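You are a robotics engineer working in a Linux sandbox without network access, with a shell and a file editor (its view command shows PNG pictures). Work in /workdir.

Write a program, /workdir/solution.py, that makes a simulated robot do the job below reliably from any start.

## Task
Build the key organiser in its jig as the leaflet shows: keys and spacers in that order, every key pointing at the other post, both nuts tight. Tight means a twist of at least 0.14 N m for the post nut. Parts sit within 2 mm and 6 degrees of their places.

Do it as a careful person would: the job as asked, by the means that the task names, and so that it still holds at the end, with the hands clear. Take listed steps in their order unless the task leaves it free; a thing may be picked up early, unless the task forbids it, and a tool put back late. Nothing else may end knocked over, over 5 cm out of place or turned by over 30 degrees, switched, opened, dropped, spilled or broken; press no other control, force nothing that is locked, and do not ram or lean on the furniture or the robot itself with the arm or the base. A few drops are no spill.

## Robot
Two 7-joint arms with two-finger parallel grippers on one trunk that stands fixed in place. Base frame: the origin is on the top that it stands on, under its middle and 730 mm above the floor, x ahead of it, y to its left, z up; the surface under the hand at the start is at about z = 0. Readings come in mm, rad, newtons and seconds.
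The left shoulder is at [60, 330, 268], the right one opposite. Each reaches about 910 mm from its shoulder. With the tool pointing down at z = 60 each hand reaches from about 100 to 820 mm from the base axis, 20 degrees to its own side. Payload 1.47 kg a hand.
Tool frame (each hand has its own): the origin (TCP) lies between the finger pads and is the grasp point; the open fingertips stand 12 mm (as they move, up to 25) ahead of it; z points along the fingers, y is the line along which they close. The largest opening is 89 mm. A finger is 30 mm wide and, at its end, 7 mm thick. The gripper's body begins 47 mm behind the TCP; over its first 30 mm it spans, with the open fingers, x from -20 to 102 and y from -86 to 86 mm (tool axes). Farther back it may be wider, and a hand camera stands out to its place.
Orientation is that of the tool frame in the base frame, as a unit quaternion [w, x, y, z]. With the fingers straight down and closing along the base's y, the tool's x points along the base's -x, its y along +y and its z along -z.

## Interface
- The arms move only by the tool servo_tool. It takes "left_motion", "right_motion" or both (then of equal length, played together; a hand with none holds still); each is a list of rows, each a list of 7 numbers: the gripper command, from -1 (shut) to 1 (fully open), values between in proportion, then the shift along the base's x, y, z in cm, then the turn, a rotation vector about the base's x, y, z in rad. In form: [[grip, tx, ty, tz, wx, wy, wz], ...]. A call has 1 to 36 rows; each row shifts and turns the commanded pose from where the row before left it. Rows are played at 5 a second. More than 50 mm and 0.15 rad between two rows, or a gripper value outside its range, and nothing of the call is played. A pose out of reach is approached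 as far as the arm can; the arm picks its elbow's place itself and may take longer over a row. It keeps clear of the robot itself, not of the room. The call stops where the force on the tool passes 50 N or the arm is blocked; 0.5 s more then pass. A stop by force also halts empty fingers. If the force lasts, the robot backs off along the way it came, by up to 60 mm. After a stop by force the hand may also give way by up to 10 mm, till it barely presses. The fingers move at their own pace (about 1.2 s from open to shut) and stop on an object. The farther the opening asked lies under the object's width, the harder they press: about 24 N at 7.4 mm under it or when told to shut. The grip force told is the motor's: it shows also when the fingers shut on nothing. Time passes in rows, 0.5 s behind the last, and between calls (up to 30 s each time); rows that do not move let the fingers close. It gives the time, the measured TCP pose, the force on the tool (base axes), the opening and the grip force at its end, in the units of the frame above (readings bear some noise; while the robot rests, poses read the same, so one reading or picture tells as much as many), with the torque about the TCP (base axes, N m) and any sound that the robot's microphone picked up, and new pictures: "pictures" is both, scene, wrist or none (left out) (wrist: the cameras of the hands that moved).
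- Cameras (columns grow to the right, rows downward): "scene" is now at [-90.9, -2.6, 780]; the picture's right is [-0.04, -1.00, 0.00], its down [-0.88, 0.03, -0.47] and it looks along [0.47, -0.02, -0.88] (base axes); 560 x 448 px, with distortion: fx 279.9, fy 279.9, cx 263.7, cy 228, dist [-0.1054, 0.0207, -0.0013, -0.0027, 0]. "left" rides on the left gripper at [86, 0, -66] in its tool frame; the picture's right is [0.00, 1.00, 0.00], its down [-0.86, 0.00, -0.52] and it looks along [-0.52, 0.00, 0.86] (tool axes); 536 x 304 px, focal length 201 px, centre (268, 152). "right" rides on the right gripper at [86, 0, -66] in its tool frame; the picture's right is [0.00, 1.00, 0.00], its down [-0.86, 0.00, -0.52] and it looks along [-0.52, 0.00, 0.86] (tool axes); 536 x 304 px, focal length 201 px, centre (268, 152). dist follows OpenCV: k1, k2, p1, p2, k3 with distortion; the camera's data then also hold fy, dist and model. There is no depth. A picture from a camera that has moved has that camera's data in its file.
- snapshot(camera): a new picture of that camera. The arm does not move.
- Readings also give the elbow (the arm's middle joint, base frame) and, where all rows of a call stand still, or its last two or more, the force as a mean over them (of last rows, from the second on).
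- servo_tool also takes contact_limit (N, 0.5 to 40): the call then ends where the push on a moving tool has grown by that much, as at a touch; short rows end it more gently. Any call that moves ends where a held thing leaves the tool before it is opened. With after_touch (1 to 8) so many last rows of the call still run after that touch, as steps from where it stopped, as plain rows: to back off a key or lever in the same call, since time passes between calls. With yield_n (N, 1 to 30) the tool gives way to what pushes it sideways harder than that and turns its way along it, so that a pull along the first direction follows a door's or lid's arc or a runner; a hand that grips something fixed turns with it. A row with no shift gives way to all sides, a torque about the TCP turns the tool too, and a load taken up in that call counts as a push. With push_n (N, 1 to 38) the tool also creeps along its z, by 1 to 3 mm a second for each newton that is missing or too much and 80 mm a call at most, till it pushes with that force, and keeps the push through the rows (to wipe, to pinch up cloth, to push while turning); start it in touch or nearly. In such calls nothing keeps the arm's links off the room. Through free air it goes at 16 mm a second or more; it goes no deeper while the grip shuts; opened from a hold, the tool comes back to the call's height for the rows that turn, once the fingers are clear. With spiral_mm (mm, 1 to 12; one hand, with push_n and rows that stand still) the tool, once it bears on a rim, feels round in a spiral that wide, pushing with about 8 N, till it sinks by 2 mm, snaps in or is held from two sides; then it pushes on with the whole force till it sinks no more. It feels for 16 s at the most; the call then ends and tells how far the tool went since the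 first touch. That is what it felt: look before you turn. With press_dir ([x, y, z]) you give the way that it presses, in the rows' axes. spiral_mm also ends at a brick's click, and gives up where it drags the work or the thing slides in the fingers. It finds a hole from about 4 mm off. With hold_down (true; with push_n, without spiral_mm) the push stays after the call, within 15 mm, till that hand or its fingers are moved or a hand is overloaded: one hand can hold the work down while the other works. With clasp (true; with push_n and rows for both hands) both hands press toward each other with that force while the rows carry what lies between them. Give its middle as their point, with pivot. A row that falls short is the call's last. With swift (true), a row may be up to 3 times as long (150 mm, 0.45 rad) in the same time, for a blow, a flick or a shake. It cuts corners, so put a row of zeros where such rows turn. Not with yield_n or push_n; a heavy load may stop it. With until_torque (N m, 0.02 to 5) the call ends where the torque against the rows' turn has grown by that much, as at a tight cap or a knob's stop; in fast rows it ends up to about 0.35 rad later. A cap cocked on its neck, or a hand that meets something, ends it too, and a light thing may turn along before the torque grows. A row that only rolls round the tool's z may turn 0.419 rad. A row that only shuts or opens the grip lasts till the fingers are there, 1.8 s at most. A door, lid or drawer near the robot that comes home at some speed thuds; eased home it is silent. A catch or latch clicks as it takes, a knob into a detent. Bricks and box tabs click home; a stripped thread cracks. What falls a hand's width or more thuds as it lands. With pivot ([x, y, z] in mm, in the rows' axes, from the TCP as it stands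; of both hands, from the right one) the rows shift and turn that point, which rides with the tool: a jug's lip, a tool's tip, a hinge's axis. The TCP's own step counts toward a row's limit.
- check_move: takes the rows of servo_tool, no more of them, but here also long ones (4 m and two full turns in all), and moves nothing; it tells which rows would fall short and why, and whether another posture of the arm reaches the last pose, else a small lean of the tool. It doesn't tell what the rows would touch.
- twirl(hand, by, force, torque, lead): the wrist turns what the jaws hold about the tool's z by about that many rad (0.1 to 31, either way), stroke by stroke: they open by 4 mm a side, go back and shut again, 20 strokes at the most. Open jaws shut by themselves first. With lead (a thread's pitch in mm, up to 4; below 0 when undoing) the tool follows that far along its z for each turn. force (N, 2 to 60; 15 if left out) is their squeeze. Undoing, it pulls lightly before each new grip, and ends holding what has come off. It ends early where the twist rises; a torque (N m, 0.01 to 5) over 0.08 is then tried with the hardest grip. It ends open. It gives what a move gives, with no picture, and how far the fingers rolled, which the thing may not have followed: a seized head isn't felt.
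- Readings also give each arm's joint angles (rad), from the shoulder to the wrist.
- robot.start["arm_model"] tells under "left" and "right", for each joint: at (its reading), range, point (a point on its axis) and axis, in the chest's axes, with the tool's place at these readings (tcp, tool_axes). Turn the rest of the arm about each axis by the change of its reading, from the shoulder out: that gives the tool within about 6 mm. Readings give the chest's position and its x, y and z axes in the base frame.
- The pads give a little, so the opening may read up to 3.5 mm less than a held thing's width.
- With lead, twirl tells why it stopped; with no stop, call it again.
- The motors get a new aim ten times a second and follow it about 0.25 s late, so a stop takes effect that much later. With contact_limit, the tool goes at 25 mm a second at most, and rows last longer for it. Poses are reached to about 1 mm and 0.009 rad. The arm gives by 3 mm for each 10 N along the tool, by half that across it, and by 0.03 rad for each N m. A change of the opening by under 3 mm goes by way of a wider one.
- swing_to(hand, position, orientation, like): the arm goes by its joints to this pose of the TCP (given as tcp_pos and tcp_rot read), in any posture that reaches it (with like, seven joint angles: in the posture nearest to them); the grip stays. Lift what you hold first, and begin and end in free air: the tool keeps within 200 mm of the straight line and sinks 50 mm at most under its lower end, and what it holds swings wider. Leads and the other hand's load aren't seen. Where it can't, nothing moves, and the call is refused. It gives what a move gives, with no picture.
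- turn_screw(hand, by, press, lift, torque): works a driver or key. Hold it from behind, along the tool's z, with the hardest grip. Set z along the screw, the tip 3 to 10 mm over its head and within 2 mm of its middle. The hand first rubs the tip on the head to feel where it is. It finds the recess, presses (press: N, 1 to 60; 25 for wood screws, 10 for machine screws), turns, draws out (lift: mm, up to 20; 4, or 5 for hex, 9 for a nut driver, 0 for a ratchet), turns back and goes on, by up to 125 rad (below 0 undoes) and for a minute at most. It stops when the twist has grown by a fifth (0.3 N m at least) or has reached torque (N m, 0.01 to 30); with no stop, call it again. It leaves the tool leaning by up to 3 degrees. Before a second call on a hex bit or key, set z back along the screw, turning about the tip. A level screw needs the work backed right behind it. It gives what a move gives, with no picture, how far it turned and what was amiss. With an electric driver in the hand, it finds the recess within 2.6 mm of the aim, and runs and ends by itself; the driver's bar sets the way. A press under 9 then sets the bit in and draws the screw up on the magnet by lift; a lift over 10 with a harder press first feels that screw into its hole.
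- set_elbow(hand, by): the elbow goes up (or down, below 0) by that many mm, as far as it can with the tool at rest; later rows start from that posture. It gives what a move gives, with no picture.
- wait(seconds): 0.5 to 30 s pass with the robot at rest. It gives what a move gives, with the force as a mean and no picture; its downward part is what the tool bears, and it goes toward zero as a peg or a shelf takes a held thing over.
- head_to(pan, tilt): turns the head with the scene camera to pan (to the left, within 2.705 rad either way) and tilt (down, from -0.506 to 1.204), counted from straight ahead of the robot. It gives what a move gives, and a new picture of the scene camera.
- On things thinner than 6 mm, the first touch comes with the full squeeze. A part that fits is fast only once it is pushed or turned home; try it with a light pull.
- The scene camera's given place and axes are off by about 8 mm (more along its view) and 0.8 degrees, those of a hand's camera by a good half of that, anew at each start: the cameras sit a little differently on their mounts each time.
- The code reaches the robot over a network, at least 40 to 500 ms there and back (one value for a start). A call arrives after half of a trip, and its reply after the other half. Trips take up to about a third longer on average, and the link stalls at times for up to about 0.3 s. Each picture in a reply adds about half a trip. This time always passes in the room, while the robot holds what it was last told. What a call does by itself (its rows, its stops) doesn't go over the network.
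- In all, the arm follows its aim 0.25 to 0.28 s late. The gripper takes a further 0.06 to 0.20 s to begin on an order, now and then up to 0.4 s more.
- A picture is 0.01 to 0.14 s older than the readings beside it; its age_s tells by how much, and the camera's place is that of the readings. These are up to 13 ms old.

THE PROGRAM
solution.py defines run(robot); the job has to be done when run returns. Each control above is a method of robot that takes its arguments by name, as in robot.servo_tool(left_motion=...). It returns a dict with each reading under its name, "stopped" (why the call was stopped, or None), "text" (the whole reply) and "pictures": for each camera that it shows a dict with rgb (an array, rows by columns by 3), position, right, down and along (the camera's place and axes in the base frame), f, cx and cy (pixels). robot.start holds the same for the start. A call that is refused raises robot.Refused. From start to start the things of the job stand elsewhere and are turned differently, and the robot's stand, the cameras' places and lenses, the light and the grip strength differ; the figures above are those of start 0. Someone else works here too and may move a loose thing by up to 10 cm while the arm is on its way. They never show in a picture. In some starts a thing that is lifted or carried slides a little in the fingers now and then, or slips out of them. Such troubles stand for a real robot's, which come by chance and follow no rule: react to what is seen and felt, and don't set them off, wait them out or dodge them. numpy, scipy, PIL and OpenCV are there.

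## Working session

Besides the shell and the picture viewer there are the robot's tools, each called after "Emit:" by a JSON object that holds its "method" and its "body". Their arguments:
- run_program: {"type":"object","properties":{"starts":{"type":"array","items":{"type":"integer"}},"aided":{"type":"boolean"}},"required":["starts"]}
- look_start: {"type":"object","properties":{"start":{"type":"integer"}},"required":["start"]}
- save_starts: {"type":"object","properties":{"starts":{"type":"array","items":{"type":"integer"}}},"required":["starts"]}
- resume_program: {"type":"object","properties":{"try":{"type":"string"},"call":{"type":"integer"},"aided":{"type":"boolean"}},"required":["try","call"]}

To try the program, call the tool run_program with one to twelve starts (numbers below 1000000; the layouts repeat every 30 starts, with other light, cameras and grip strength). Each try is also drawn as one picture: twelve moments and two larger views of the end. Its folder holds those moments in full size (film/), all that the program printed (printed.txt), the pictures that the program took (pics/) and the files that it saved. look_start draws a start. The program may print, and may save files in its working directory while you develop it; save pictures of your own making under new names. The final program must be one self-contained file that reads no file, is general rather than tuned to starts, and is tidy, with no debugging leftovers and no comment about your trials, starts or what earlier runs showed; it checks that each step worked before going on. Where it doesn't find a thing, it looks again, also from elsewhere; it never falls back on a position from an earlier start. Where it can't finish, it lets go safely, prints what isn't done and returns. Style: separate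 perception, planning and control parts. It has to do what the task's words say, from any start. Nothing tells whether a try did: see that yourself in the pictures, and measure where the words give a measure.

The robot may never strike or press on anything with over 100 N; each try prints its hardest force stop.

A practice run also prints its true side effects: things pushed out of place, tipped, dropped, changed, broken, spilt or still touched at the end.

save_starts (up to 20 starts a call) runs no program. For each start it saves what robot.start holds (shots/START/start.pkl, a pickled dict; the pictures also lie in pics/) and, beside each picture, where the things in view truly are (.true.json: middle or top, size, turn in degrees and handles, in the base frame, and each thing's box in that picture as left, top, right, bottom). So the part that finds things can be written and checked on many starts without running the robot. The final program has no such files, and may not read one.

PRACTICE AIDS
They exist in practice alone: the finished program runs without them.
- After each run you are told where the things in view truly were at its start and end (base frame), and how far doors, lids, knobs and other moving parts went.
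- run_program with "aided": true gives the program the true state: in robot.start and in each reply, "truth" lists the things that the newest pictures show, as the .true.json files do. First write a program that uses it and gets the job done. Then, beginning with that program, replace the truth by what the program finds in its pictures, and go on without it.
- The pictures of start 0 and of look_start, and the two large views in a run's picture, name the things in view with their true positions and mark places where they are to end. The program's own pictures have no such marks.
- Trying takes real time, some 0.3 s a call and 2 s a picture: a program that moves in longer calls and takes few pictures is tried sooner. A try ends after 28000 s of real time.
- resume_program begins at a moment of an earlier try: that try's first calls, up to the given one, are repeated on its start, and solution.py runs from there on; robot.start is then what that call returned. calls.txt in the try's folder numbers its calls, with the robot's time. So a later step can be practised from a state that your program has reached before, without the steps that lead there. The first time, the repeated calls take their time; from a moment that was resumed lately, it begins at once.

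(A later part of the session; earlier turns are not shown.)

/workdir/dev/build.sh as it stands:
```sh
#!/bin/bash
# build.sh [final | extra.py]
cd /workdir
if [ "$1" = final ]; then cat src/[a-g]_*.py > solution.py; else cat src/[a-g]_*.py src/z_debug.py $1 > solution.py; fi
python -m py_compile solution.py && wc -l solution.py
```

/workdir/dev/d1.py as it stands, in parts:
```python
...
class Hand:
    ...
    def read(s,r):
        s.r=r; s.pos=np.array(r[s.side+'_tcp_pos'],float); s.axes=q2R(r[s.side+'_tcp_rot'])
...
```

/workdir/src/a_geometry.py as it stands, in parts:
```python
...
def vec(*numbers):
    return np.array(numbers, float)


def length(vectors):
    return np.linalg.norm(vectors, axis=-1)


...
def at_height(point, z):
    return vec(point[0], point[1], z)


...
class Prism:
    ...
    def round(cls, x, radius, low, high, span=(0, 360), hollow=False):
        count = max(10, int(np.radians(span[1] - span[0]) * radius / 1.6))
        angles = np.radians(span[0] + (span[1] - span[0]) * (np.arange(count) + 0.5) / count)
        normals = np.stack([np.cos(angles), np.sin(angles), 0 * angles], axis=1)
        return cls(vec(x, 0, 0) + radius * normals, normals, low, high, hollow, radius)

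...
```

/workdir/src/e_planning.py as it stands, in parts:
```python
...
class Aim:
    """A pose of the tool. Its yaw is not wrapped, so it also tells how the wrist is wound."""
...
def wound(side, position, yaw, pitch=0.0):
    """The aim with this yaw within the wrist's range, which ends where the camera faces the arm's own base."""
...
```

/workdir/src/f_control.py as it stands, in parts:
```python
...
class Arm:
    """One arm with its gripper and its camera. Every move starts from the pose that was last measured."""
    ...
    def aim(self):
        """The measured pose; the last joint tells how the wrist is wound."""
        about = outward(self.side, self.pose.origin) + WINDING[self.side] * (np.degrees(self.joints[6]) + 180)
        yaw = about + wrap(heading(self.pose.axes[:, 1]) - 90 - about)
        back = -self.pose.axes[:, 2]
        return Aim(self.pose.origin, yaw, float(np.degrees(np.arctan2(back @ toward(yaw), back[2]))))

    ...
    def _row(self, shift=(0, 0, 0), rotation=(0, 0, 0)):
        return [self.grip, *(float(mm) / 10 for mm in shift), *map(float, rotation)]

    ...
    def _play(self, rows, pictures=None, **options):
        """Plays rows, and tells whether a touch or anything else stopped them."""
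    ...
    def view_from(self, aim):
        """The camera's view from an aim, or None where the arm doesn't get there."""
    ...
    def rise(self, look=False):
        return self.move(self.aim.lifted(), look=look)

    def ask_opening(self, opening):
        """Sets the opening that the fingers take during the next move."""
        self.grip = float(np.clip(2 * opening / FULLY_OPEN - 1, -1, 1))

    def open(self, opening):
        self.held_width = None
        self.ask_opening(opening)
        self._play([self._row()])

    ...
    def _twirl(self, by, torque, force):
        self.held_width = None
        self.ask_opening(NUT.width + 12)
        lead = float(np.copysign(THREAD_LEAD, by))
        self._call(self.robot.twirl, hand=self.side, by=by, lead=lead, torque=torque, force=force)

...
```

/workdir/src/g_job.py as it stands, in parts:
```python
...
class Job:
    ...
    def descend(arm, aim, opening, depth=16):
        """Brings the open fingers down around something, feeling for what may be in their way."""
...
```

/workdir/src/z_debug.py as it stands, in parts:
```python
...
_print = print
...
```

Emit:
{"method": "run_program", "body": {"starts": [162,163,164,165,166,167,168,169,170,171,172,173]}}

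```text
start 162: the program ran to its end; ended at 1272 s after 752 calls; force stops 0; side effects: none; picture: runs/034_start162/film.png
truly, at the start (base frame, mm): house key middle [360.0, 228.0, 25.0], turned -90.0 degrees; key spacer middle [360.0, -244.0, 25.0], turned -90.0 degrees; house key middle [240.0, 128.0, 25.0], turned -90.0 degrees; key spacer middle [360.0, -299.0, 25.0], turned -90.0 degrees; house key middle [360.0, 128.0, 25.0], turned -90.0 degrees; key spacer middle [360.0, -354.0, 25.0], turned -90.0 degrees; house key middle [240.0, 228.0, 25.0], turned -90.0 degrees; key spacer middle [300.0, -271.0, 25.0], turned -90.0 degrees; house key middle [300.0, 178.0, 25.0], turned -90.0 degrees; key spacer middle [300.0, -326.0, 25.0], turned -90.0 degrees; organiser cover middle [205.0, -54.0, 25.0], turned -90.0 degrees; post nut middle [152.0, -269.0, 20.0], turned 161.0 degrees; post nut middle [196.0, -297.0, 20.0], turned -83.0 degrees; key organiser leaflet middle [576.0, 27.0, 133.0], turned -92.0 degrees; organiser back middle [295.0, -71.0, 52.0], turned -90.0 degrees; key organiser work board middle [300.0, -54.0, 19.0], turned -90.0 degrees
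truly, at the end (base frame, mm): organiser cover middle [296.0, -54.0, 61.0], turned -89.0 degrees; post nut middle [295.0, -22.0, 68.0], turned -89.0 degrees; post nut middle [295.0, -86.0, 68.0], turned -18.0 degrees; label feeder middle [196.0, 761.0, 38.0], turned -90.0 degrees; organiser back middle [295.0, -71.0, 51.0], turned -89.0 degrees
done: find the work
done: put the red key on the far post (layer 1)
done: put the spacer on the post by the ring (layer 1)
done: put the blue key on the post by the ring (layer 2)
done: put the spacer on the far post (layer 2)
done: put the yellow key on the far post (layer 3)
done: put the spacer on the post by the ring (layer 3)
done: put the green key on the post by the ring (layer 4)
done: put the spacer on the far post (layer 4)
done: put the white key on the far post (layer 5)
done: put the spacer on the post by the ring (layer 5)
done: line up the keys
done: put the cover on both posts (layer 6)
done: put the nut on the post by the ring (layer 7)
done: put the nut on the far post (layer 7)
done: tighten the nut on the post by the ring (layer 7)
done: tighten the nut on the far post (layer 7)

start 163: the program ran to its end; ended at 1268 s after 652 calls; force stops 0; side effects: none; picture: runs/034_start163/film.png
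truly, at the start (base frame, mm): house key middle [410.0, 328.0, 25.0], turned -90.0 degrees; key spacer middle [410.0, -144.0, 25.0], turned -90.0 degrees; house key middle [290.0, 228.0, 25.0], turned -90.0 degrees; key spacer middle [410.0, -199.0, 25.0], turned -90.0 degrees; house key middle [410.0, 228.0, 25.0], turned -90.0 degrees; key spacer middle [410.0, -254.0, 25.0], turned -90.0 degrees; house key middle [290.0, 328.0, 25.0], turned -90.0 degrees; key spacer middle [350.0, -171.0, 25.0], turned -90.0 degrees; house key middle [350.0, 278.0, 25.0], turned -90.0 degrees; key spacer middle [350.0, -226.0, 25.0], turned -90.0 degrees; organiser cover middle [255.0, 46.0, 25.0], turned -90.0 degrees; post nut middle [245.0, -129.0, 20.0], turned -103.0 degrees; post nut middle [187.0, -228.0, 10.0], turned 89.0 degrees; organiser back middle [345.0, 29.0, 52.0], turned -90.0 degrees; key organiser work board middle [350.0, 46.0, 19.0], turned -90.0 degrees; key organiser leaflet middle [625.0, 65.0, 133.0], turned -91.0 degrees
truly, at the end (base frame, mm): organiser cover middle [345.0, 47.0, 61.0], turned -90.0 degrees; post nut middle [345.0, 14.0, 68.0], turned -147.0 degrees; post nut middle [345.0, 78.0, 68.0], turned 79.0 degrees
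done: find the work
done: put the red key on the far post (layer 1)
done: put the spacer on the post by the ring (layer 1)
done: put the blue key on the post by the ring (layer 2)
done: put the spacer on the far post (layer 2)
done: put the yellow key on the far post (layer 3)
done: put the spacer on the post by the ring (layer 3)
done: put the green key on the post by the ring (layer 4)
done: put the spacer on the far post (layer 4)
done: put the white key on the far post (layer 5)
done: put the spacer on the post by the ring (layer 5)
done: line up the keys
done: put the cover on both posts (layer 6)
done: put the nut on the post by the ring (layer 7)
done: put the nut on the far post (layer 7)
done: tighten the nut on the post by the ring (layer 7)
done: tighten the nut on the far post (layer 7)

start 164: the program ran to its end; ended at 1133 s after 627 calls; force stops 0; side effects: none; picture: runs/034_start164/film.png
truly, at the start (base frame, mm): house key middle [360.0, 278.0, 25.0], turned -90.0 degrees; key spacer middle [360.0, -194.0, 25.0], turned -90.0 degrees; house key middle [240.0, 178.0, 25.0], turned -90.0 degrees; key spacer middle [360.0, -249.0, 25.0], turned -90.0 degrees; house key middle [360.0, 178.0, 25.0], turned -90.0 degrees; key spacer middle [360.0, -304.0, 25.0], turned -90.0 degrees; house key middle [240.0, 278.0, 25.0], turned -90.0 degrees; key spacer middle [300.0, -221.0, 25.0], turned -90.0 degrees; house key middle [300.0, 228.0, 25.0], turned -90.0 degrees; key spacer middle [300.0, -276.0, 25.0], turned -90.0 degrees; organiser cover middle [205.0, -4.0, 25.0], turned -90.0 degrees; post nut middle [114.0, -168.0, 10.0], turned 89.0 degrees; post nut middle [248.0, -293.0, 20.0], turned 178.0 degrees; key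 organiser leaflet middle [569.0, 72.0, 133.0], turned -91.0 degrees; organiser back middle [295.0, -21.0, 52.0], turned -90.0 degrees; key organiser work board middle [300.0, -4.0, 19.0], turned -90.0 degrees
truly, at the end (base frame, mm): organiser cover middle [295.0, -3.0, 61.0], turned -91.0 degrees; post nut middle [295.0, 28.0, 68.0], turned -73.0 degrees; post nut middle [295.0, -36.0, 68.0], turned 23.0 degrees; label feeder middle [196.0, 811.0, 38.0], turned -90.0 degrees
done: find the work
done: put the red key on the far post (layer 1)
done: put the spacer on the post by the ring (layer 1)
done: put the blue key on the post by the ring (layer 2)
done: put the spacer on the far post (layer 2)
done: put the yellow key on the far post (layer 3)
done: put the spacer on the post by the ring (layer 3)
done: put the green key on the post by the ring (layer 4)
done: put the spacer on the far post (layer 4)
done: put the white key on the far post (layer 5)
done: put the spacer on the post by the ring (layer 5)
done: line up the keys
done: put the cover on both posts (layer 6)
done: put the nut on the post by the ring (layer 7)
done: put the nut on the far post (layer 7)
done: tighten the nut on the post by the ring (layer 7)
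done: tighten the nut on the far post (layer 7)

start 165: the program ran to its end; ended at 1168 s after 642 calls; force stops 0; side effects: none; picture: runs/034_start165/film.png
truly, at the start (base frame, mm): house key middle [360.0, 278.0, 25.0], turned -90.0 degrees; key spacer middle [360.0, -194.0, 25.0], turned -90.0 degrees; house key middle [240.0, 178.0, 25.0], turned -90.0 degrees; key spacer middle [360.0, -249.0, 25.0], turned -90.0 degrees; house key middle [360.0, 178.0, 25.0], turned -90.0 degrees; key spacer middle [360.0, -304.0, 25.0], turned -90.0 degrees; house key middle [240.0, 278.0, 25.0], turned -90.0 degrees; key spacer middle [300.0, -221.0, 25.0], turned -90.0 degrees; house key middle [300.0, 228.0, 25.0], turned -90.0 degrees; key spacer middle [300.0, -276.0, 25.0], turned -90.0 degrees; organiser cover middle [205.0, -4.0, 25.0], turned -90.0 degrees; post nut middle [277.0, -146.0, 20.0], turned 96.0 degrees; post nut middle [152.0, -244.0, 20.0], turned 62.0 degrees; key organiser leaflet middle [584.0, 12.0, 133.0], turned -92.0 degrees; organiser back middle [295.0, -21.0, 52.0], turned -90.0 degrees; key organiser work board middle [300.0, -4.0, 19.0], turned -90.0 degrees
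truly, at the end (base frame, mm): organiser cover middle [296.0, -4.0, 61.0], turned -90.0 degrees; post nut middle [295.0, -35.0, 68.0], turned 46.0 degrees; post nut middle [295.0, 29.0, 68.0], turned 97.0 degrees; label feeder middle [196.0, 811.0, 38.0], turned -90.0 degrees
done: find the work
done: put the red key on the far post (layer 1)
done: put the spacer on the post by the ring (layer 1)
done: put the blue key on the post by the ring (layer 2)
done: put the spacer on the far post (layer 2)
done: put the yellow key on the far post (layer 3)
done: put the spacer on the post by the ring (layer 3)
done: put the green key on the post by the ring (layer 4)
done: put the spacer on the far post (layer 4)
done: put the white key on the far post (layer 5)
done: put the spacer on the post by the ring (layer 5)
done: line up the keys
done: put the cover on both posts (layer 6)
done: put the nut on the post by the ring (layer 7)
done: put the nut on the far post (layer 7)
done: tighten the nut on the post by the ring (layer 7)
done: tighten the nut on the far post (layer 7)

start 166: the program ran to its end; ended at 1273 s after 687 calls; force stops 0; side effects: none; picture: runs/034_start166/film.png
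truly, at the start (base frame, mm): house key middle [360.0, 278.0, 25.0], turned -90.0 degrees; key spacer middle [360.0, -194.0, 25.0], turned -90.0 degrees; house key middle [240.0, 178.0, 25.0], turned -90.0 degrees; key spacer middle [360.0, -249.0, 25.0], turned -90.0 degrees; house key middle [360.0, 178.0, 25.0], turned -90.0 degrees; key spacer middle [360.0, -304.0, 25.0], turned -90.0 degrees; house key middle [240.0, 278.0, 25.0], turned -90.0 degrees; key spacer middle [300.0, -221.0, 25.0], turned -90.0 degrees; house key middle [300.0, 228.0, 25.0], turned -90.0 degrees; key spacer middle [300.0, -276.0, 25.0], turned -90.0 degrees; organiser cover middle [205.0, -4.0, 25.0], turned -90.0 degrees; post nut middle [249.0, -174.0, 20.0], turned 45.0 degrees; post nut middle [204.0, -293.0, 20.0], turned -61.0 degrees; key organiser leaflet middle [574.0, 34.0, 133.0], turned -90.0 degrees; organiser back middle [295.0, -21.0, 52.0], turned -90.0 degrees; key organiser work board middle [300.0, -4.0, 19.0], turned -90.0 degrees
truly, at the end (base frame, mm): organiser cover middle [296.0, -4.0, 61.0], turned -90.0 degrees; post nut middle [295.0, -36.0, 68.0], turned 1.0 degrees; post nut middle [295.0, 28.0, 68.0], turned 11.0 degrees; label feeder middle [196.0, 811.0, 38.0], turned -90.0 degrees
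done: find the work
done: put the red key on the far post (layer 1)
done: put the spacer on the post by the ring (layer 1)
done: put the blue key on the post by the ring (layer 2)
done: put the spacer on the far post (layer 2)
done: put the yellow key on the far post (layer 3)
done: put the spacer on the post by the ring (layer 3)
done: put the green key on the post by the ring (layer 4)
done: put the spacer on the far post (layer 4)
done: put the white key on the far post (layer 5)
done: put the spacer on the post by the ring (layer 5)
done: line up the keys
cover on both posts (layer 6): it slipped out of the left hand
the left hand did not arrive (stopped in row 1 (left hand): the held thing left the tool; the commanded pose is now the measured one)
done: put the cover on both posts (layer 6)
done: put the nut on the post by the ring (layer 7)
done: put the nut on the far post (layer 7)
done: tighten the nut on the post by the ring (layer 7)
done: tighten the nut on the far post (layer 7)

start 167: the program ran to its end; ended at 1070 s after 587 calls; force stops 0; side effects: none; picture: runs/034_start167/film.png
truly, at the start (base frame, mm): house key middle [410.0, 228.0, 25.0], turned -90.0 degrees; key spacer middle [410.0, -244.0, 25.0], turned -90.0 degrees; house key middle [290.0, 128.0, 25.0], turned -90.0 degrees; key spacer middle [410.0, -299.0, 25.0], turned -90.0 degrees; house key middle [410.0, 128.0, 25.0], turned -90.0 degrees; key spacer middle [410.0, -354.0, 25.0], turned -90.0 degrees; house key middle [290.0, 228.0, 25.0], turned -90.0 degrees; key spacer middle [350.0, -271.0, 25.0], turned -90.0 degrees; house key middle [350.0, 178.0, 25.0], turned -90.0 degrees; key spacer middle [350.0, -326.0, 25.0], turned -90.0 degrees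; organiser cover middle [255.0, -54.0, 25.0], turned -90.0 degrees; post nut middle [259.0, -157.0, 20.0], turned -54.0 degrees; post nut middle [236.0, -306.0, 20.0], turned 45.0 degrees; organiser back middle [345.0, -71.0, 52.0], turned -90.0 degrees; key organiser work board middle [350.0, -54.0, 19.0], turned -90.0 degrees; key organiser leaflet middle [628.0, -86.0, 133.0], turned -89.0 degrees
truly, at the end (base frame, mm): organiser cover middle [346.0, -53.0, 61.0], turned -90.0 degrees; post nut middle [345.0, -21.0, 68.0], turned -83.0 degrees; post nut middle [345.0, -85.0, 68.0], turned 1.0 degrees; label feeder middle [246.0, 761.0, 38.0], turned -90.0 degrees; key fob box middle [30.0, 724.0, 11.0], turned 1.0 degrees; organiser back middle [345.0, -71.0, 51.0], turned -90.0 degrees
done: find the work
done: put the red key on the far post (layer 1)
done: put the spacer on the post by the ring (layer 1)
done: put the blue key on the post by the ring (layer 2)
done: put the spacer on the far post (layer 2)
done: put the yellow key on the far post (layer 3)
done: put the spacer on the post by the ring (layer 3)
done: put the green key on the post by the ring (layer 4)
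done: put the spacer on the far post (layer 4)
done: put the white key on the far post (layer 5)
done: put the spacer on the post by the ring (layer 5)
done: line up the keys
done: put the cover on both posts (layer 6)
done: put the nut on the post by the ring (layer 7)
done: put the nut on the far post (layer 7)
done: tighten the nut on the post by the ring (layer 7)
done: tighten the nut on the far post (layer 7)

start 168: the program ran to its end; ended at 1260 s after 597 calls; force stops 0; side effects: none; picture: runs/034_start168/film.png
truly, at the start (base frame, mm): house key middle [360.0, 228.0, 25.0], turned -90.0 degrees; key spacer middle [360.0, -244.0, 25.0], turned -90.0 degrees; house key middle [240.0, 128.0, 25.0], turned -90.0 degrees; key spacer middle [360.0, -299.0, 25.0], turned -90.0 degrees; house key middle [360.0, 128.0, 25.0], turned -90.0 degrees; key spacer middle [360.0, -354.0, 25.0], turned -90.0 degrees; house key middle [240.0, 228.0, 25.0], turned -90.0 degrees; key spacer middle [300.0, -271.0, 25.0], turned -90.0 degrees; house key middle [300.0, 178.0, 25.0], turned -90.0 degrees; key spacer middle [300.0, -326.0, 25.0], turned -90.0 degrees; organiser cover middle [205.0, -54.0, 25.0], turned -90.0 degrees; post nut middle [283.0, -169.0, 20.0], turned -8.0 degrees; post nut middle [257.0, -305.0, 20.0], turned 137.0 degrees; key organiser leaflet middle [576.0, 17.0, 133.0], turned -91.0 degrees; organiser back middle [295.0, -71.0, 52.0], turned -90.0 degrees; key organiser work board middle [300.0, -54.0, 19.0], turned -90.0 degrees
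truly, at the end (base frame, mm): organiser cover middle [295.0, -54.0, 61.0], turned -90.0 degrees; post nut middle [295.0, -86.0, 68.0], turned -57.0 degrees; post nut middle [295.0, -22.0, 68.0], turned 103.0 degrees; label feeder middle [196.0, 761.0, 38.0], turned -90.0 degrees; organiser back middle [295.0, -71.0, 51.0], turned -89.0 degrees
done: find the work
done: put the red key on the far post (layer 1)
done: put the spacer on the post by the ring (layer 1)
done: put the blue key on the post by the ring (layer 2)
done: put the spacer on the far post (layer 2)
done: put the yellow key on the far post (layer 3)
done: put the spacer on the post by the ring (layer 3)
done: put the green key on the post by the ring (layer 4)
done: put the spacer on the far post (layer 4)
done: put the white key on the far post (layer 5)
done: put the spacer on the post by the ring (layer 5)
done: line up the keys
done: put the cover on both posts (layer 6)
done: put the nut on the post by the ring (layer 7)
done: put the nut on the far post (layer 7)
done: tighten the nut on the post by the ring (layer 7)
done: tighten the nut on the far post (layer 7)

start 169: the program ran to its end; ended at 1308 s after 828 calls; force stops 0; side effects: none; picture: runs/034_start169/film.png
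truly, at the start (base frame, mm): house key middle [410.0, 228.0, 25.0], turned -90.0 degrees; key spacer middle [410.0, -244.0, 25.0], turned -90.0 degrees; house key middle [290.0, 128.0, 25.0], turned -90.0 degrees; key spacer middle [410.0, -299.0, 25.0], turned -90.0 degrees; house key middle [410.0, 128.0, 25.0], turned -90.0 degrees; key spacer middle [410.0, -354.0, 25.0], turned -90.0 degrees; house key middle [290.0, 228.0, 25.0], turned -90.0 degrees; key spacer middle [350.0, -271.0, 25.0], turned -90.0 degrees; house key middle [350.0, 178.0, 25.0], turned -90.0 degrees; key spacer middle [350.0, -326.0, 25.0], turned -90.0 degrees; organiser cover middle [255.0, -54.0, 25.0], turned -90.0 degrees; post nut middle [251.0, -219.0, 20.0], turned 139.0 degrees; post nut middle [177.0, -292.0, 5.0], turned 8.0 degrees; key organiser leaflet middle [630.0, -37.0, 133.0], turned -92.0 degrees; organiser back middle [345.0, -71.0, 52.0], turned -90.0 degrees; key organiser work board middle [350.0, -54.0, 19.0], turned -90.0 degrees
truly, at the end (base frame, mm): organiser cover middle [346.0, -54.0, 61.0], turned -91.0 degrees; post nut middle [345.0, -86.0, 68.0], turned 179.0 degrees; post nut middle [345.0, -22.0, 68.0], turned 36.0 degrees; label feeder middle [246.0, 761.0, 38.0], turned -90.0 degrees; key fob box middle [30.0, 724.0, 11.0], turned 1.0 degrees; organiser back middle [345.0, -71.0, 51.0], turned -90.0 degrees
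done: find the work
done: put the red key on the far post (layer 1)
done: put the spacer on the post by the ring (layer 1)
done: put the blue key on the post by the ring (layer 2)
done: put the spacer on the far post (layer 2)
done: put the yellow key on the far post (layer 3)
done: put the spacer on the post by the ring (layer 3)
green key on the post by the ring (layer 4): it slipped out of the left hand
the left hand did not arrive (stopped in row 1 (left hand): the held thing left the tool; the commanded pose is now the measured one)
done: put the green key on the post by the ring (layer 4)
done: put the spacer on the far post (layer 4)
done: put the white key on the far post (layer 5)
done: put the spacer on the post by the ring (layer 5)
done: line up the keys
done: put the cover on both posts (layer 6)
nut on the post by the ring (layer 7): its hole did not go over the post
done: put the nut on the post by the ring (layer 7)
done: put the nut on the far post (layer 7)
done: tighten the nut on the post by the ring (layer 7)
done: tighten the nut on the far post (layer 7)

start 170: the program ran to its end; ended at 1174 s after 573 calls; force stops 0; side effects: none; picture: runs/034_start170/film.png
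truly, at the start (base frame, mm): house key middle [410.0, 228.0, 25.0], turned -90.0 degrees; key spacer middle [410.0, -244.0, 25.0], turned -90.0 degrees; house key middle [290.0, 128.0, 25.0], turned -90.0 degrees; key spacer middle [410.0, -299.0, 25.0], turned -90.0 degrees; house key middle [410.0, 128.0, 25.0], turned -90.0 degrees; key spacer middle [410.0, -354.0, 25.0], turned -90.0 degrees; house key middle [290.0, 228.0, 25.0], turned -90.0 degrees; key spacer middle [350.0, -271.0, 25.0], turned -90.0 degrees; house key middle [350.0, 178.0, 25.0], turned -90.0 degrees; key spacer middle [350.0, -326.0, 25.0], turned -90.0 degrees; organiser cover middle [255.0, -54.0, 25.0], turned -90.0 degrees; post nut middle [332.0, -221.0, 20.0], turned -106.0 degrees; post nut middle [262.0, -312.0, 20.0], turned -79.0 degrees; organiser back middle [345.0, -71.0, 52.0], turned -90.0 degrees; key organiser work board middle [350.0, -54.0, 19.0], turned -90.0 degrees; key organiser leaflet middle [625.0, -100.0, 133.0], turned -90.0 degrees
truly, at the end (base frame, mm): organiser cover middle [346.0, -54.0, 61.0], turned -90.0 degrees; post nut middle [345.0, -85.0, 68.0], turned -137.0 degrees; post nut middle [345.0, -21.0, 68.0], turned -119.0 degrees; label feeder middle [246.0, 761.0, 38.0], turned -90.0 degrees; key fob box middle [30.0, 724.0, 11.0], turned 1.0 degrees; organiser back middle [345.0, -71.0, 51.0], turned -90.0 degrees
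done: find the work
done: put the red key on the far post (layer 1)
done: put the spacer on the post by the ring (layer 1)
done: put the blue key on the post by the ring (layer 2)
done: put the spacer on the far post (layer 2)
done: put the yellow key on the far post (layer 3)
done: put the spacer on the post by the ring (layer 3)
done: put the green key on the post by the ring (layer 4)
done: put the spacer on the far post (layer 4)
done: put the white key on the far post (layer 5)
done: put the spacer on the post by the ring (layer 5)
done: line up the keys
done: put the cover on both posts (layer 6)
nut on the post by the ring (layer 7): the right hand fell short of its aim
done: put the nut on the post by the ring (layer 7)
done: put the nut on the far post (layer 7)
done: tighten the nut on the post by the ring (layer 7)
done: tighten the nut on the far post (layer 7)

start 171: the program ran to its end; ended at 1067 s after 583 calls; force stops 0; side effects: none; picture: runs/034_start171/film.png
truly, at the start (base frame, mm): house key middle [360.0, 278.0, 25.0], turned -90.0 degrees; key spacer middle [360.0, -194.0, 25.0], turned -90.0 degrees; house key middle [240.0, 178.0, 25.0], turned -90.0 degrees; key spacer middle [360.0, -249.0, 25.0], turned -90.0 degrees; house key middle [360.0, 178.0, 25.0], turned -90.0 degrees; key spacer middle [360.0, -304.0, 25.0], turned -90.0 degrees; house key middle [240.0, 278.0, 25.0], turned -90.0 degrees; key spacer middle [300.0, -221.0, 25.0], turned -90.0 degrees; house key middle [300.0, 228.0, 25.0], turned -90.0 degrees; key spacer middle [300.0, -276.0, 25.0], turned -90.0 degrees; organiser cover middle [205.0, -4.0, 25.0], turned -90.0 degrees; post nut middle [198.0, -125.0, 20.0], turned -23.0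 degrees; post nut middle [211.0, -241.0, 20.0], turned -180.0 degrees; organiser back middle [295.0, -21.0, 52.0], turned -90.0 degrees; key organiser leaflet middle [581.0, -55.0, 133.0], turned -92.0 degrees; key organiser work board middle [300.0, -4.0, 19.0], turned -90.0 degrees
truly, at the end (base frame, mm): organiser cover middle [296.0, -4.0, 61.0], turned -90.0 degrees; post nut middle [295.0, -36.0, 68.0], turned -69.0 degrees; post nut middle [295.0, 28.0, 68.0], turned 158.0 degrees; label feeder middle [196.0, 811.0, 38.0], turned -90.0 degrees
done: find the work
done: put the red key on the far post (layer 1)
done: put the spacer on the post by the ring (layer 1)
done: put the blue key on the post by the ring (layer 2)
done: put the spacer on the far post (layer 2)
done: put the yellow key on the far post (layer 3)
done: put the spacer on the post by the ring (layer 3)
done: put the green key on the post by the ring (layer 4)
done: put the spacer on the far post (layer 4)
done: put the white key on the far post (layer 5)
done: put the spacer on the post by the ring (layer 5)
done: line up the keys
done: put the cover on both posts (layer 6)
done: put the nut on the post by the ring (layer 7)
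done: put the nut on the far post (layer 7)
done: tighten the nut on the post by the ring (layer 7)
done: tighten the nut on the far post (layer 7)

start 172: the program ran to its end; ended at 1133 s after 647 calls; force stops 0; side effects: none; picture: runs/034_start172/film.png
truly, at the start (base frame, mm): house key middle [360.0, 278.0, 25.0], turned -90.0 degrees; key spacer middle [360.0, -194.0, 25.0], turned -90.0 degrees; house key middle [240.0, 178.0, 25.0], turned -90.0 degrees; key spacer middle [360.0, -249.0, 25.0], turned -90.0 degrees; house key middle [360.0, 178.0, 25.0], turned -90.0 degrees; key spacer middle [360.0, -304.0, 25.0], turned -90.0 degrees; house key middle [240.0, 278.0, 25.0], turned -90.0 degrees; key spacer middle [300.0, -221.0, 25.0], turned -90.0 degrees; house key middle [300.0, 228.0, 25.0], turned -90.0 degrees; key spacer middle [300.0, -276.0, 25.0], turned -90.0 degrees; organiser cover middle [205.0, -4.0, 25.0], turned -90.0 degrees; post nut middle [259.0, -189.0, 20.0], turned -131.0 degrees; post nut middle [176.0, -250.0, 20.0], turned -162.0 degrees; key organiser leaflet middle [574.0, 6.0, 133.0], turned -90.0 degrees; organiser back middle [295.0, -21.0, 52.0], turned -90.0 degrees; key organiser work board middle [300.0, -4.0, 19.0], turned -90.0 degrees
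truly, at the end (base frame, mm): organiser cover middle [295.0, -3.0, 61.0], turned -90.0 degrees; post nut middle [295.0, 28.0, 68.0], turned -158.0 degrees; post nut middle [295.0, -36.0, 68.0], turned -107.0 degrees; label feeder middle [196.0, 811.0, 38.0], turned -90.0 degrees
done: find the work
done: put the red key on the far post (layer 1)
done: put the spacer on the post by the ring (layer 1)
done: put the blue key on the post by the ring (layer 2)
done: put the spacer on the far post (layer 2)
done: put the yellow key on the far post (layer 3)
done: put the spacer on the post by the ring (layer 3)
done: put the green key on the post by the ring (layer 4)
done: put the spacer on the far post (layer 4)
done: put the white key on the far post (layer 5)
done: put the spacer on the post by the ring (layer 5)
done: line up the keys
done: put the cover on both posts (layer 6)
done: put the nut on the post by the ring (layer 7)
done: put the nut on the far post (layer 7)
done: tighten the nut on the post by the ring (layer 7)
done: tighten the nut on the far post (layer 7)

start 173: the program ran to its end; ended at 1170 s after 636 calls; force stops 0; side effects: none; picture: runs/034_start173/film.png
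truly, at the start (base frame, mm): house key middle [410.0, 278.0, 25.0], turned -90.0 degrees; key spacer middle [410.0, -194.0, 25.0], turned -90.0 degrees; house key middle [290.0, 178.0, 25.0], turned -90.0 degrees; key spacer middle [410.0, -249.0, 25.0], turned -90.0 degrees; house key middle [410.0, 178.0, 25.0], turned -90.0 degrees; key spacer middle [410.0, -304.0, 25.0], turned -90.0 degrees; house key middle [290.0, 278.0, 25.0], turned -90.0 degrees; key spacer middle [350.0, -221.0, 25.0], turned -90.0 degrees; house key middle [350.0, 228.0, 25.0], turned -90.0 degrees; key spacer middle [350.0, -276.0, 25.0], turned -90.0 degrees; organiser cover middle [255.0, -4.0, 25.0], turned -90.0 degrees; post nut middle [222.0, -233.0, 20.0], turned -143.0 degrees; post nut middle [207.0, -297.0, 20.0], turned 33.0 degrees; organiser back middle [345.0, -21.0, 52.0], turned -90.0 degrees; key organiser work board middle [350.0, -4.0, 19.0], turned -90.0 degrees; key organiser leaflet middle [633.0, -3.0, 133.0], turned -90.0 degrees
truly, at the end (base frame, mm): organiser cover middle [346.0, -4.0, 61.0], turned -90.0 degrees; post nut middle [345.0, -36.0, 68.0], turned 168.0 degrees; post nut middle [345.0, 28.0, 68.0], turned 81.0 degrees; label feeder middle [246.0, 811.0, 38.0], turned -90.0 degrees
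done: find the work
done: put the red key on the far post (layer 1)
done: put the spacer on the post by the ring (layer 1)
done: put the blue key on the post by the ring (layer 2)
done: put the spacer on the far post (layer 2)
done: put the yellow key on the far post (layer 3)
done: put the spacer on the post by the ring (layer 3)
done: put the green key on the post by the ring (layer 4)
done: put the spacer on the far post (layer 4)
done: put the white key on the far post (layer 5)
done: put the spacer on the post by the ring (layer 5)
done: line up the keys
done: put the cover on both posts (layer 6)
done: put the nut on the post by the ring (layer 7)
done: put the nut on the far post (layer 7)
done: tighten the nut on the post by the ring (layer 7)
done: tighten the nut on the far post (layer 7)
```

```bash
cd /workdir && md5sum solution.py /tmp/final_v1.py && for s in 162 163 164 165 166 167 168 169 170 171 172 173; do echo -n "$s: "; tail -n 1 runs/034_start$s/calls.txt | cut -c1-120; done; ls runs/034_start162 runs/034_start162/film; cat dev/x_probe.py; cat dev/x_torque.py; cut -c1-220 runs/033_start140/log.txt | grep -B8 -A14 "fell short" | grep -v "apply\|find_strays"
```

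```text
7af926c8e8cd098fa5cda1a0acb89cb4  solution.py
7af926c8e8cd098fa5cda1a0acb89cb4  /tmp/final_v1.py
162: 752 1271.6 s servo_tool
163: 652 1268.1 s servo_tool
164: 627 1133.2 s swing_to
165: 642 1168.2 s swing_to
166: 687 1273.0 s servo_tool
167: 587 1069.5 s servo_tool
168: 597 1259.9 s servo_tool
169: 828 1307.8 s servo_tool
170: 573 1174.3 s servo_tool
171: 583 1066.8 s servo_tool
172: 647 1133.3 s servo_tool
173: 636 1170.1 s servo_tool
runs/034_start162:
calls.txt
film
film.png
pics
printed.txt
solution.py

runs/034_start162/film:
00_0s.png
01_56s.png
02_106s.png
03_147s.png
04_203s.png
05_285s.png
06_353s.png
07_487s.png
08_665s.png
09_874s.png
10_1043s.png
11_1272s.png

def run(robot):
    a = Arm(robot, 'left')
    def where():
        v = a.travel(Aim(vec(380, 110, 114), 90.0), look=True)
        _print('   key', [(t['centre'], t['yaw']) for t in v.truth if t['name'] == 'house key' and t['centre'][2] < 22], [t['centre'] for t in v.truth if 'board' in t['name']])
        t = [t for t in v.truth if t['name'] == 'house key' and t['centre'][2] < 22][0]
        return np.array(t['centre']), t['yaw']
    for push, shift, off in ((3, (-24, -76, 0), 14), (3, (-10, -120, 0), 14)):
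        c, yaw = where()
        aim = Aim(at_height(c - off * toward(yaw), 19 + finger_reach(0)), yaw + 180)
        a.ask_opening(0); a.travel(aim.raised(10)); a.settle(aim.raised(4), 1.0)
        hit = a.lower(8, 2, step=1.0)
        _print('push', push, 'hit', hit, a.pose.origin, a.force)
        try:
            a._play([a._row()] * 4 + [a._row(np.array(shift) / 32)] * 32, push_n=push, contact_limit=5)
        except Failure as e: _print(e)
        _print('   after', a.pose.origin, a.force, a.reply['stopped'])
        a.nudge(5 * UP); a.rise()
    where()

def run(robot):
    arm = Arm(robot, 'right')
    def yaws():
        r = robot.snapshot(camera='right')
        return [(t['yaw'], t['centre'][2]) for t in r.get('truth') or [] if t['name'] == 'post nut']
    def short(): return (arm.reply['stopped'] or '')[:60], arm.reply.get('fingers rolled'), arm.reply.get('strokes'), [l for l in arm.reply['text'].split('\n') if 'sound' in l or 'crack' in l]
    def go(y):
        arm.open(32); arm.rise()
        Job.descend(arm, Aim(vec(295, y, 68 - 2.5 + 25.2), -90.0), 32)
    go(28); arm.open(0); _print('second nut', yaws(), arm.reply['right_finger_force'])
    for t in (0.08, 0.11, 0.14, 0.17, 0.2, 0.24):
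        y0 = arm.aim.yaw
        arm._play([arm._row(rotation=(0, 0, -0.015))] * 12, until_torque=t)
        _print('tighten', t, 'rolled %.1f' % (arm.aim.yaw - y0), short()[0], arm.reply['right_ft_torque'], yaws())
        arm.open(28); arm.open(0)
    go(-36); _print('first nut', yaws())
    for t in (0.14, 0.17, 0.2, 0.23, 0.26, 0.3, 0.35, 0.4, 0.5):
        arm._call(robot.twirl, hand='right', by=3, lead=0.7, torque=t, force=30)
        _print('twirl', t, short(), arm.pose.origin, yaws())
        if t == 0.2: _print(arm.reply['text'][-500:])
        go(-36)
    arm.open(32); arm.rise()
[ 735.9]   TEXT right hand out of reach, approached as far as the arm can: row 1 (row 1: the arm would meet the robot's body; short by 3.0 mm and 0.0 rad)
[ 736.8]   TEXT right hand out of reach, approached as far as the arm can: row 1 (row 1: the arm would meet the robot's body; short by 3.0 mm and 0.0 rad)
[ 737.6]   TEXT right hand out of reach, approached as far as the arm can: row 1 (row 1: the arm would meet the robot's body; short by 3.0 mm and 0.0 rad)
[ 738.4]   TEXT right hand out of reach, approached as far as the arm can: row 1 (row 1: the arm would meet the robot's body; short by 3.0 mm and 0.0 rad)
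[ 739.3]   TEXT right hand out of reach, approached as far as the arm can: row 1 (row 1: the arm would meet the robot's body; short by 3.0 mm and 0.0 rad)
[ 740.1]   TEXT right hand out of reach, approached as far as the arm can: row 1 (row 1: the arm would meet the robot's body; short by 3.0 mm and 0.0 rad)
[ 741.0]   TEXT right hand out of reach, approached as far as the arm can: row 1 (row 1: the arm would meet the robot's body; short by 3.0 mm and 0.0 rad)
[ 741.8]   TEXT right hand out of reach, approached as far as the arm can: row 1 (row 1: the arm would meet the robot's body; short by 3.0 mm and 0.0 rad)
[ 741.8] PRINT nut on the post by the ring (layer 7): the right hand fell short of its aim
[ 745.0] find_parts #96 nut [ 260 -311] 1.20; nut [ 329 -223] 1.26 (0s)
[ 768.9] follow_board [349.71 -53.46  15.  ] [344.97 -53.15  69.2 ] 89.99 (24s)
[ 783.8] find_parts #105  (0s)
[ 783.8] recover False (41s)
[ 787.0] find_parts #106 nut [ 330 -220] 1.12 (0s)
[ 794.3] measure_nut #106+4 [ 332.04 -220.56   20.  ] [0. 0. 1.] score 0.53 False -0.3 None [('post nut', [332.0, -221.0, 20.0], -106.0, 0)] (0s)
[ 804.1] open 0 20.0 [ 332.1 -220.4   42.3] [ 0.5  0.3 -0.5] (1s)
[ 804.1] shut_on True 20.0 [ 332.1 -220.4   42.3] -90 0 [ 0.5  0.3 -0.5] 27.9 (1s)
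[ 807.8] INJECT drop nut 0.63 [ 340.9 -135.4  113.2]
[ 811.3] PRINT nut on the post by the ring (layer 7): it slipped out of the right hand
[ 814.8] find_parts #110 nut [ 339 -133] 1.07 (0s)
[ 837.9] follow_board [349.71 -53.46  15.  ] [344.97 -53.15  69.2 ] 89.99 (23s)
```

View /workdir/runs/034_start169/film.png

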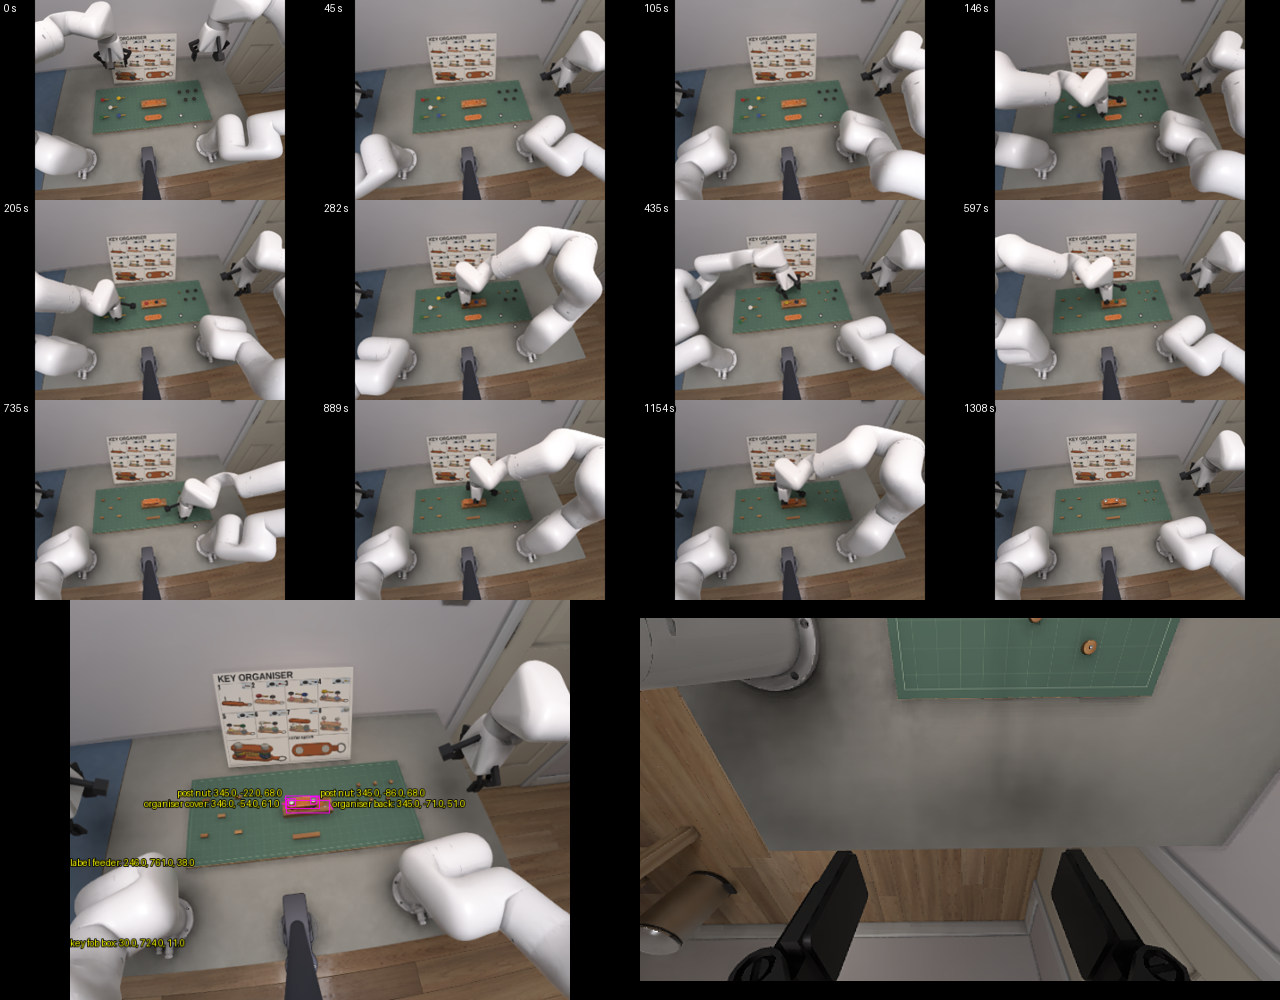

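```bash
cd /workdir && cat > dev/x_verify.py <<'E'

def run(robot):
    arm = Arm(robot, 'right')
    truth = robot.snapshot(camera='scene')['truth']
    nuts = sorted((np.array(t['centre']) for t in truth if t['name'] == 'post nut'), key=lambda c: c[1])
    mid = (nuts[0] + nuts[1]) / 2
    seen = {}
    arm.ask_opening(89)
    for dx, dy, z, yaw, pitch in ((-75, 0, 62, 0, -20), (-75, 30, 62, 0, -20), (-75, -30, 62, 0, -20), (-150, -112, 56, -90, 0)):
        v = arm.view_from(wound('right', vec(mid[0] + dx, mid[1] + dy, z), yaw, pitch))
        for t in (v.truth if v else []):
            if t['name'] in ('house key', 'key spacer', 'organiser cover'):
                seen[(t['centre'][2], t['name'])] = t
        if len(seen) >= 11 and dy: break
    for (z, n), t in sorted(seen.items()):
        _print(n[-6:], (np.array(t['centre']) - at_height(mid, 0)).tolist(), t['yaw'], t['tilt'], end='; ')
    _print()
    def yaw_of(c):
        return [t['yaw'] for t in robot.snapshot(camera='right').get('truth') or [] if t['name'] == 'post nut' and length(np.array(t['centre']) - c) < 5]
    for c in nuts:
        arm.rise()
        Job.descend(arm, Aim(vec(c[0], c[1], 68 - 2.5 + 25.2), -90.0), 32)
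        before = yaw_of(c)
        arm.open(0); t0 = arm.reply['right_ft_torque'][2]
        arm._play([arm._row(rotation=(0, 0, -0.012))] * 14, until_torque=0.15)
        stop, t1 = (arm.reply['stopped'] or 'no stop')[:70], arm.reply['right_ft_torque'][2]
        arm.open(32)
        _print('nut', before, '->', yaw_of(c), 'torque', t0, t1, stop)
    arm.rise()
E
dev/build.sh dev/x_verify.py
```

```text
2028 solution.py
```

Emit:
{"method": "resume_program", "body": {"try": "034_start169", "call": 828, "aided": true}}

```text
start 169: the program ran to its end; ended at 1346 s after 29 calls; force stops 0; side effects: none; picture: runs/035_start169/film.png
truly, at the start (base frame, mm): house key middle [410.0, 228.0, 25.0], turned -90.0 degrees; key spacer middle [410.0, -244.0, 25.0], turned -90.0 degrees; house key middle [290.0, 128.0, 25.0], turned -90.0 degrees; key spacer middle [410.0, -299.0, 25.0], turned -90.0 degrees; house key middle [410.0, 128.0, 25.0], turned -90.0 degrees; key spacer middle [410.0, -354.0, 25.0], turned -90.0 degrees; house key middle [290.0, 228.0, 25.0], turned -90.0 degrees; key spacer middle [350.0, -271.0, 25.0], turned -90.0 degrees; house key middle [350.0, 178.0, 25.0], turned -90.0 degrees; key spacer middle [350.0, -326.0, 25.0], turned -90.0 degrees; organiser cover middle [255.0, -54.0, 25.0], turned -90.0 degrees; post nut middle [251.0, -219.0, 20.0], turned 139.0 degrees; post nut middle [177.0, -292.0, 5.0], turned 8.0 degrees; key organiser leaflet middle [630.0, -37.0, 133.0], turned -92.0 degrees; organiser back middle [345.0, -71.0, 52.0], turned -90.0 degrees; key organiser work board middle [350.0, -54.0, 19.0], turned -90.0 degrees
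truly, at the end (base frame, mm): house key middle [345.0, -40.0, 41.0], turned -91.0 degrees; key spacer middle [345.0, -86.0, 41.0], turned -93.0 degrees; key spacer middle [345.0, -22.0, 45.0], turned -90.0 degrees; house key middle [345.0, -40.0, 49.0], turned -91.0 degrees; house key middle [345.0, -40.0, 57.0], turned -91.0 degrees; organiser cover middle [346.0, -54.0, 61.0], turned -91.0 degrees; post nut middle [345.0, -86.0, 68.0], turned 179.0 degrees; post nut middle [345.0, -22.0, 68.0], turned 36.0 degrees; organiser back middle [345.0, -71.0, 51.0], turned -91.0 degrees; key organiser work board middle [350.0, -54.0, 19.0], turned -90.0 degrees; key organiser leaflet middle [630.0, -37.0, 133.0], turned -92.0 degrees; label feeder middle [246.0, 761.0, 38.0], turned -90.0 degrees; key fob box middle [30.0, 724.0, 11.0], turned 1.0 degrees
se key [0.0, 14.0, 41.0] -90.0 0; spacer [0.0, -32.0, 41.0] -93.0 0; se key [0.0, -14.0, 45.0] 90.0 0; spacer [0.0, 32.0, 45.0] -90.0 0; se key [0.0, 14.0, 49.0] -90.0 0; spacer [0.0, -32.0, 49.0] -90.0 0; se key [0.0, -14.0, 53.0] 90.0 0; spacer [0.0, 32.0, 53.0] -91.0 0; se key [0.0, 14.0, 57.0] -90.0 0; spacer [0.0, -32.0, 57.0] -92.0 0;  cover [1.0, 0.0, 61.0] -91.0 0; 
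nut [179.0] -> [179.0] torque 0.02 0.04 no stop
nut [36.0] -> [36.0] torque 0.01 0.02 no stop
```

```bash
cd /workdir && python - <<'E'
s=open('dev/x_verify.py').read()
a=s.index("        arm.open(0); t0")
b=s.index("    arm.rise()\n", s.index("_print('nut'"))
s=s[:a]+'''        arm.open(0); y0 = arm.aim.yaw
        out = [('grip', arm.opening, arm.reply['right_finger_force'])]
        for k in range(4):
            arm._play([arm._row(rotation=(0, 0, -0.03))] * 4, until_torque=0.15)
            out.append((round(arm.aim.yaw - y0, 1), arm.reply['right_ft_torque'][2], (arm.reply['stopped'] or '')[:40]))
            if arm.reply['stopped']: break
        arm.open(32)
        _print('nut', before, '->', yaw_of(c), out)
        for t in (0.14, 0.17, 0.2):
            arm.rise(); Job.descend(arm, Aim(vec(c[0], c[1], 68 - 2.5 + 25.2), -90.0), 32)
            arm._twirl(3, t, 60)
            _print('   twirl', t, (arm.reply['stopped'] or 'no stop')[:90], arm.reply['fingers rolled'], yaw_of(c))
'''+s[b:]
open('dev/x_verify2.py','w').write(s)
E
dev/build.sh dev/x_verify2.py
```

```text
2035 solution.py
```

Emit:
{"method": "resume_program", "body": {"try": "034_start169", "call": 828, "aided": true}}

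```text
start 169: the program ran to its end; ended at 1485 s after 99 calls; force stops 0; side effects: none; picture: runs/036_start169/film.png
truly, at the start (base frame, mm): house key middle [410.0, 228.0, 25.0], turned -90.0 degrees; key spacer middle [410.0, -244.0, 25.0], turned -90.0 degrees; house key middle [290.0, 128.0, 25.0], turned -90.0 degrees; key spacer middle [410.0, -299.0, 25.0], turned -90.0 degrees; house key middle [410.0, 128.0, 25.0], turned -90.0 degrees; key spacer middle [410.0, -354.0, 25.0], turned -90.0 degrees; house key middle [290.0, 228.0, 25.0], turned -90.0 degrees; key spacer middle [350.0, -271.0, 25.0], turned -90.0 degrees; house key middle [350.0, 178.0, 25.0], turned -90.0 degrees; key spacer middle [350.0, -326.0, 25.0], turned -90.0 degrees; organiser cover middle [255.0, -54.0, 25.0], turned -90.0 degrees; post nut middle [251.0, -219.0, 20.0], turned 139.0 degrees; post nut middle [177.0, -292.0, 5.0], turned 8.0 degrees; key organiser leaflet middle [630.0, -37.0, 133.0], turned -92.0 degrees; organiser back middle [345.0, -71.0, 52.0], turned -90.0 degrees; key organiser work board middle [350.0, -54.0, 19.0], turned -90.0 degrees
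truly, at the end (base frame, mm): key spacer middle [344.0, -22.0, 45.0], turned -89.0 degrees; organiser cover middle [345.0, -54.0, 61.0], turned -90.0 degrees; post nut middle [345.0, -86.0, 68.0], turned 179.0 degrees; post nut middle [345.0, -22.0, 68.0], turned 35.0 degrees; organiser back middle [345.0, -71.0, 51.0], turned -90.0 degrees; key organiser work board middle [350.0, -54.0, 19.0], turned -90.0 degrees; key organiser leaflet middle [630.0, -37.0, 133.0], turned -92.0 degrees; label feeder middle [246.0, 761.0, 38.0], turned -90.0 degrees; key fob box middle [30.0, 724.0, 11.0], turned 1.0 degrees
se key [0.0, 14.0, 41.0] -90.0 0; spacer [0.0, -32.0, 41.0] -93.0 0; se key [0.0, -14.0, 45.0] 90.0 0; spacer [0.0, 32.0, 45.0] -90.0 0; se key [0.0, 14.0, 49.0] -90.0 0; spacer [0.0, -32.0, 49.0] -90.0 0; se key [0.0, -14.0, 53.0] 90.0 0; spacer [0.0, 32.0, 53.0] -91.0 0; se key [0.0, 14.0, 57.0] -90.0 0; spacer [0.0, -32.0, 57.0] -92.0 0;  cover [1.0, 0.0, 61.0] -91.0 0; 
nut [179.0] -> [179.0] [('grip', 20.0, 27.9), (np.float64(-6.7), 0.11, ''), (np.float64(-13.9), -0.02, ''), (np.float64(-19.8), -0.01, 'stopped in row 4 (right hand): the torqu')]
   twirl 0.14 the twist at the wrist rose to the torque asked for 0.314 [180.0]
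   twirl 0.17 the twist at the wrist rose to the torque asked for 0.367 [179.0]
   twirl 0.2 the twist at the wrist rose to the torque asked for 0.367 [178.0]
nut [37.0] -> [36.0] [('grip', 19.8, 28.4), (np.float64(-6.8), 0.06, ''), (np.float64(-13.6), -0.05, ''), (np.float64(-19.0), -0.02, 'stopped in row 4 (right hand): the torqu')]
   twirl 0.14 the twist at the wrist rose to the torque asked for 0.314 [36.0]
   twirl 0.17 the twist at the wrist rose to the torque asked for 0.209 [36.0]
   twirl 0.2 the twist at the wrist rose to the torque asked for 0.384 [35.0]
```

```bash
cd /workdir && python - <<'E'
s=open('dev/x_verify.py').read()
a=s.index("    for c in nuts:")
s=s[:a]+'''    for c in nuts:
        out = []
        for t in (0.14, 0.17):
            arm.rise(); Job.descend(arm, Aim(vec(c[0], c[1], 68 - 2.5 + 25.2), -90.0), 32)
            out = out or [yaw_of(c)]
            arm._twirl(3, t, 60)
            out.append((t, 'torque asked' in (arm.reply['stopped'] or ''), yaw_of(c)))
        _print('nut', out)
    arm.rise()
'''
open('dev/x_verify.py','w').write(s)
E
dev/build.sh dev/x_verify.py
```

```text
2027 solution.py
```

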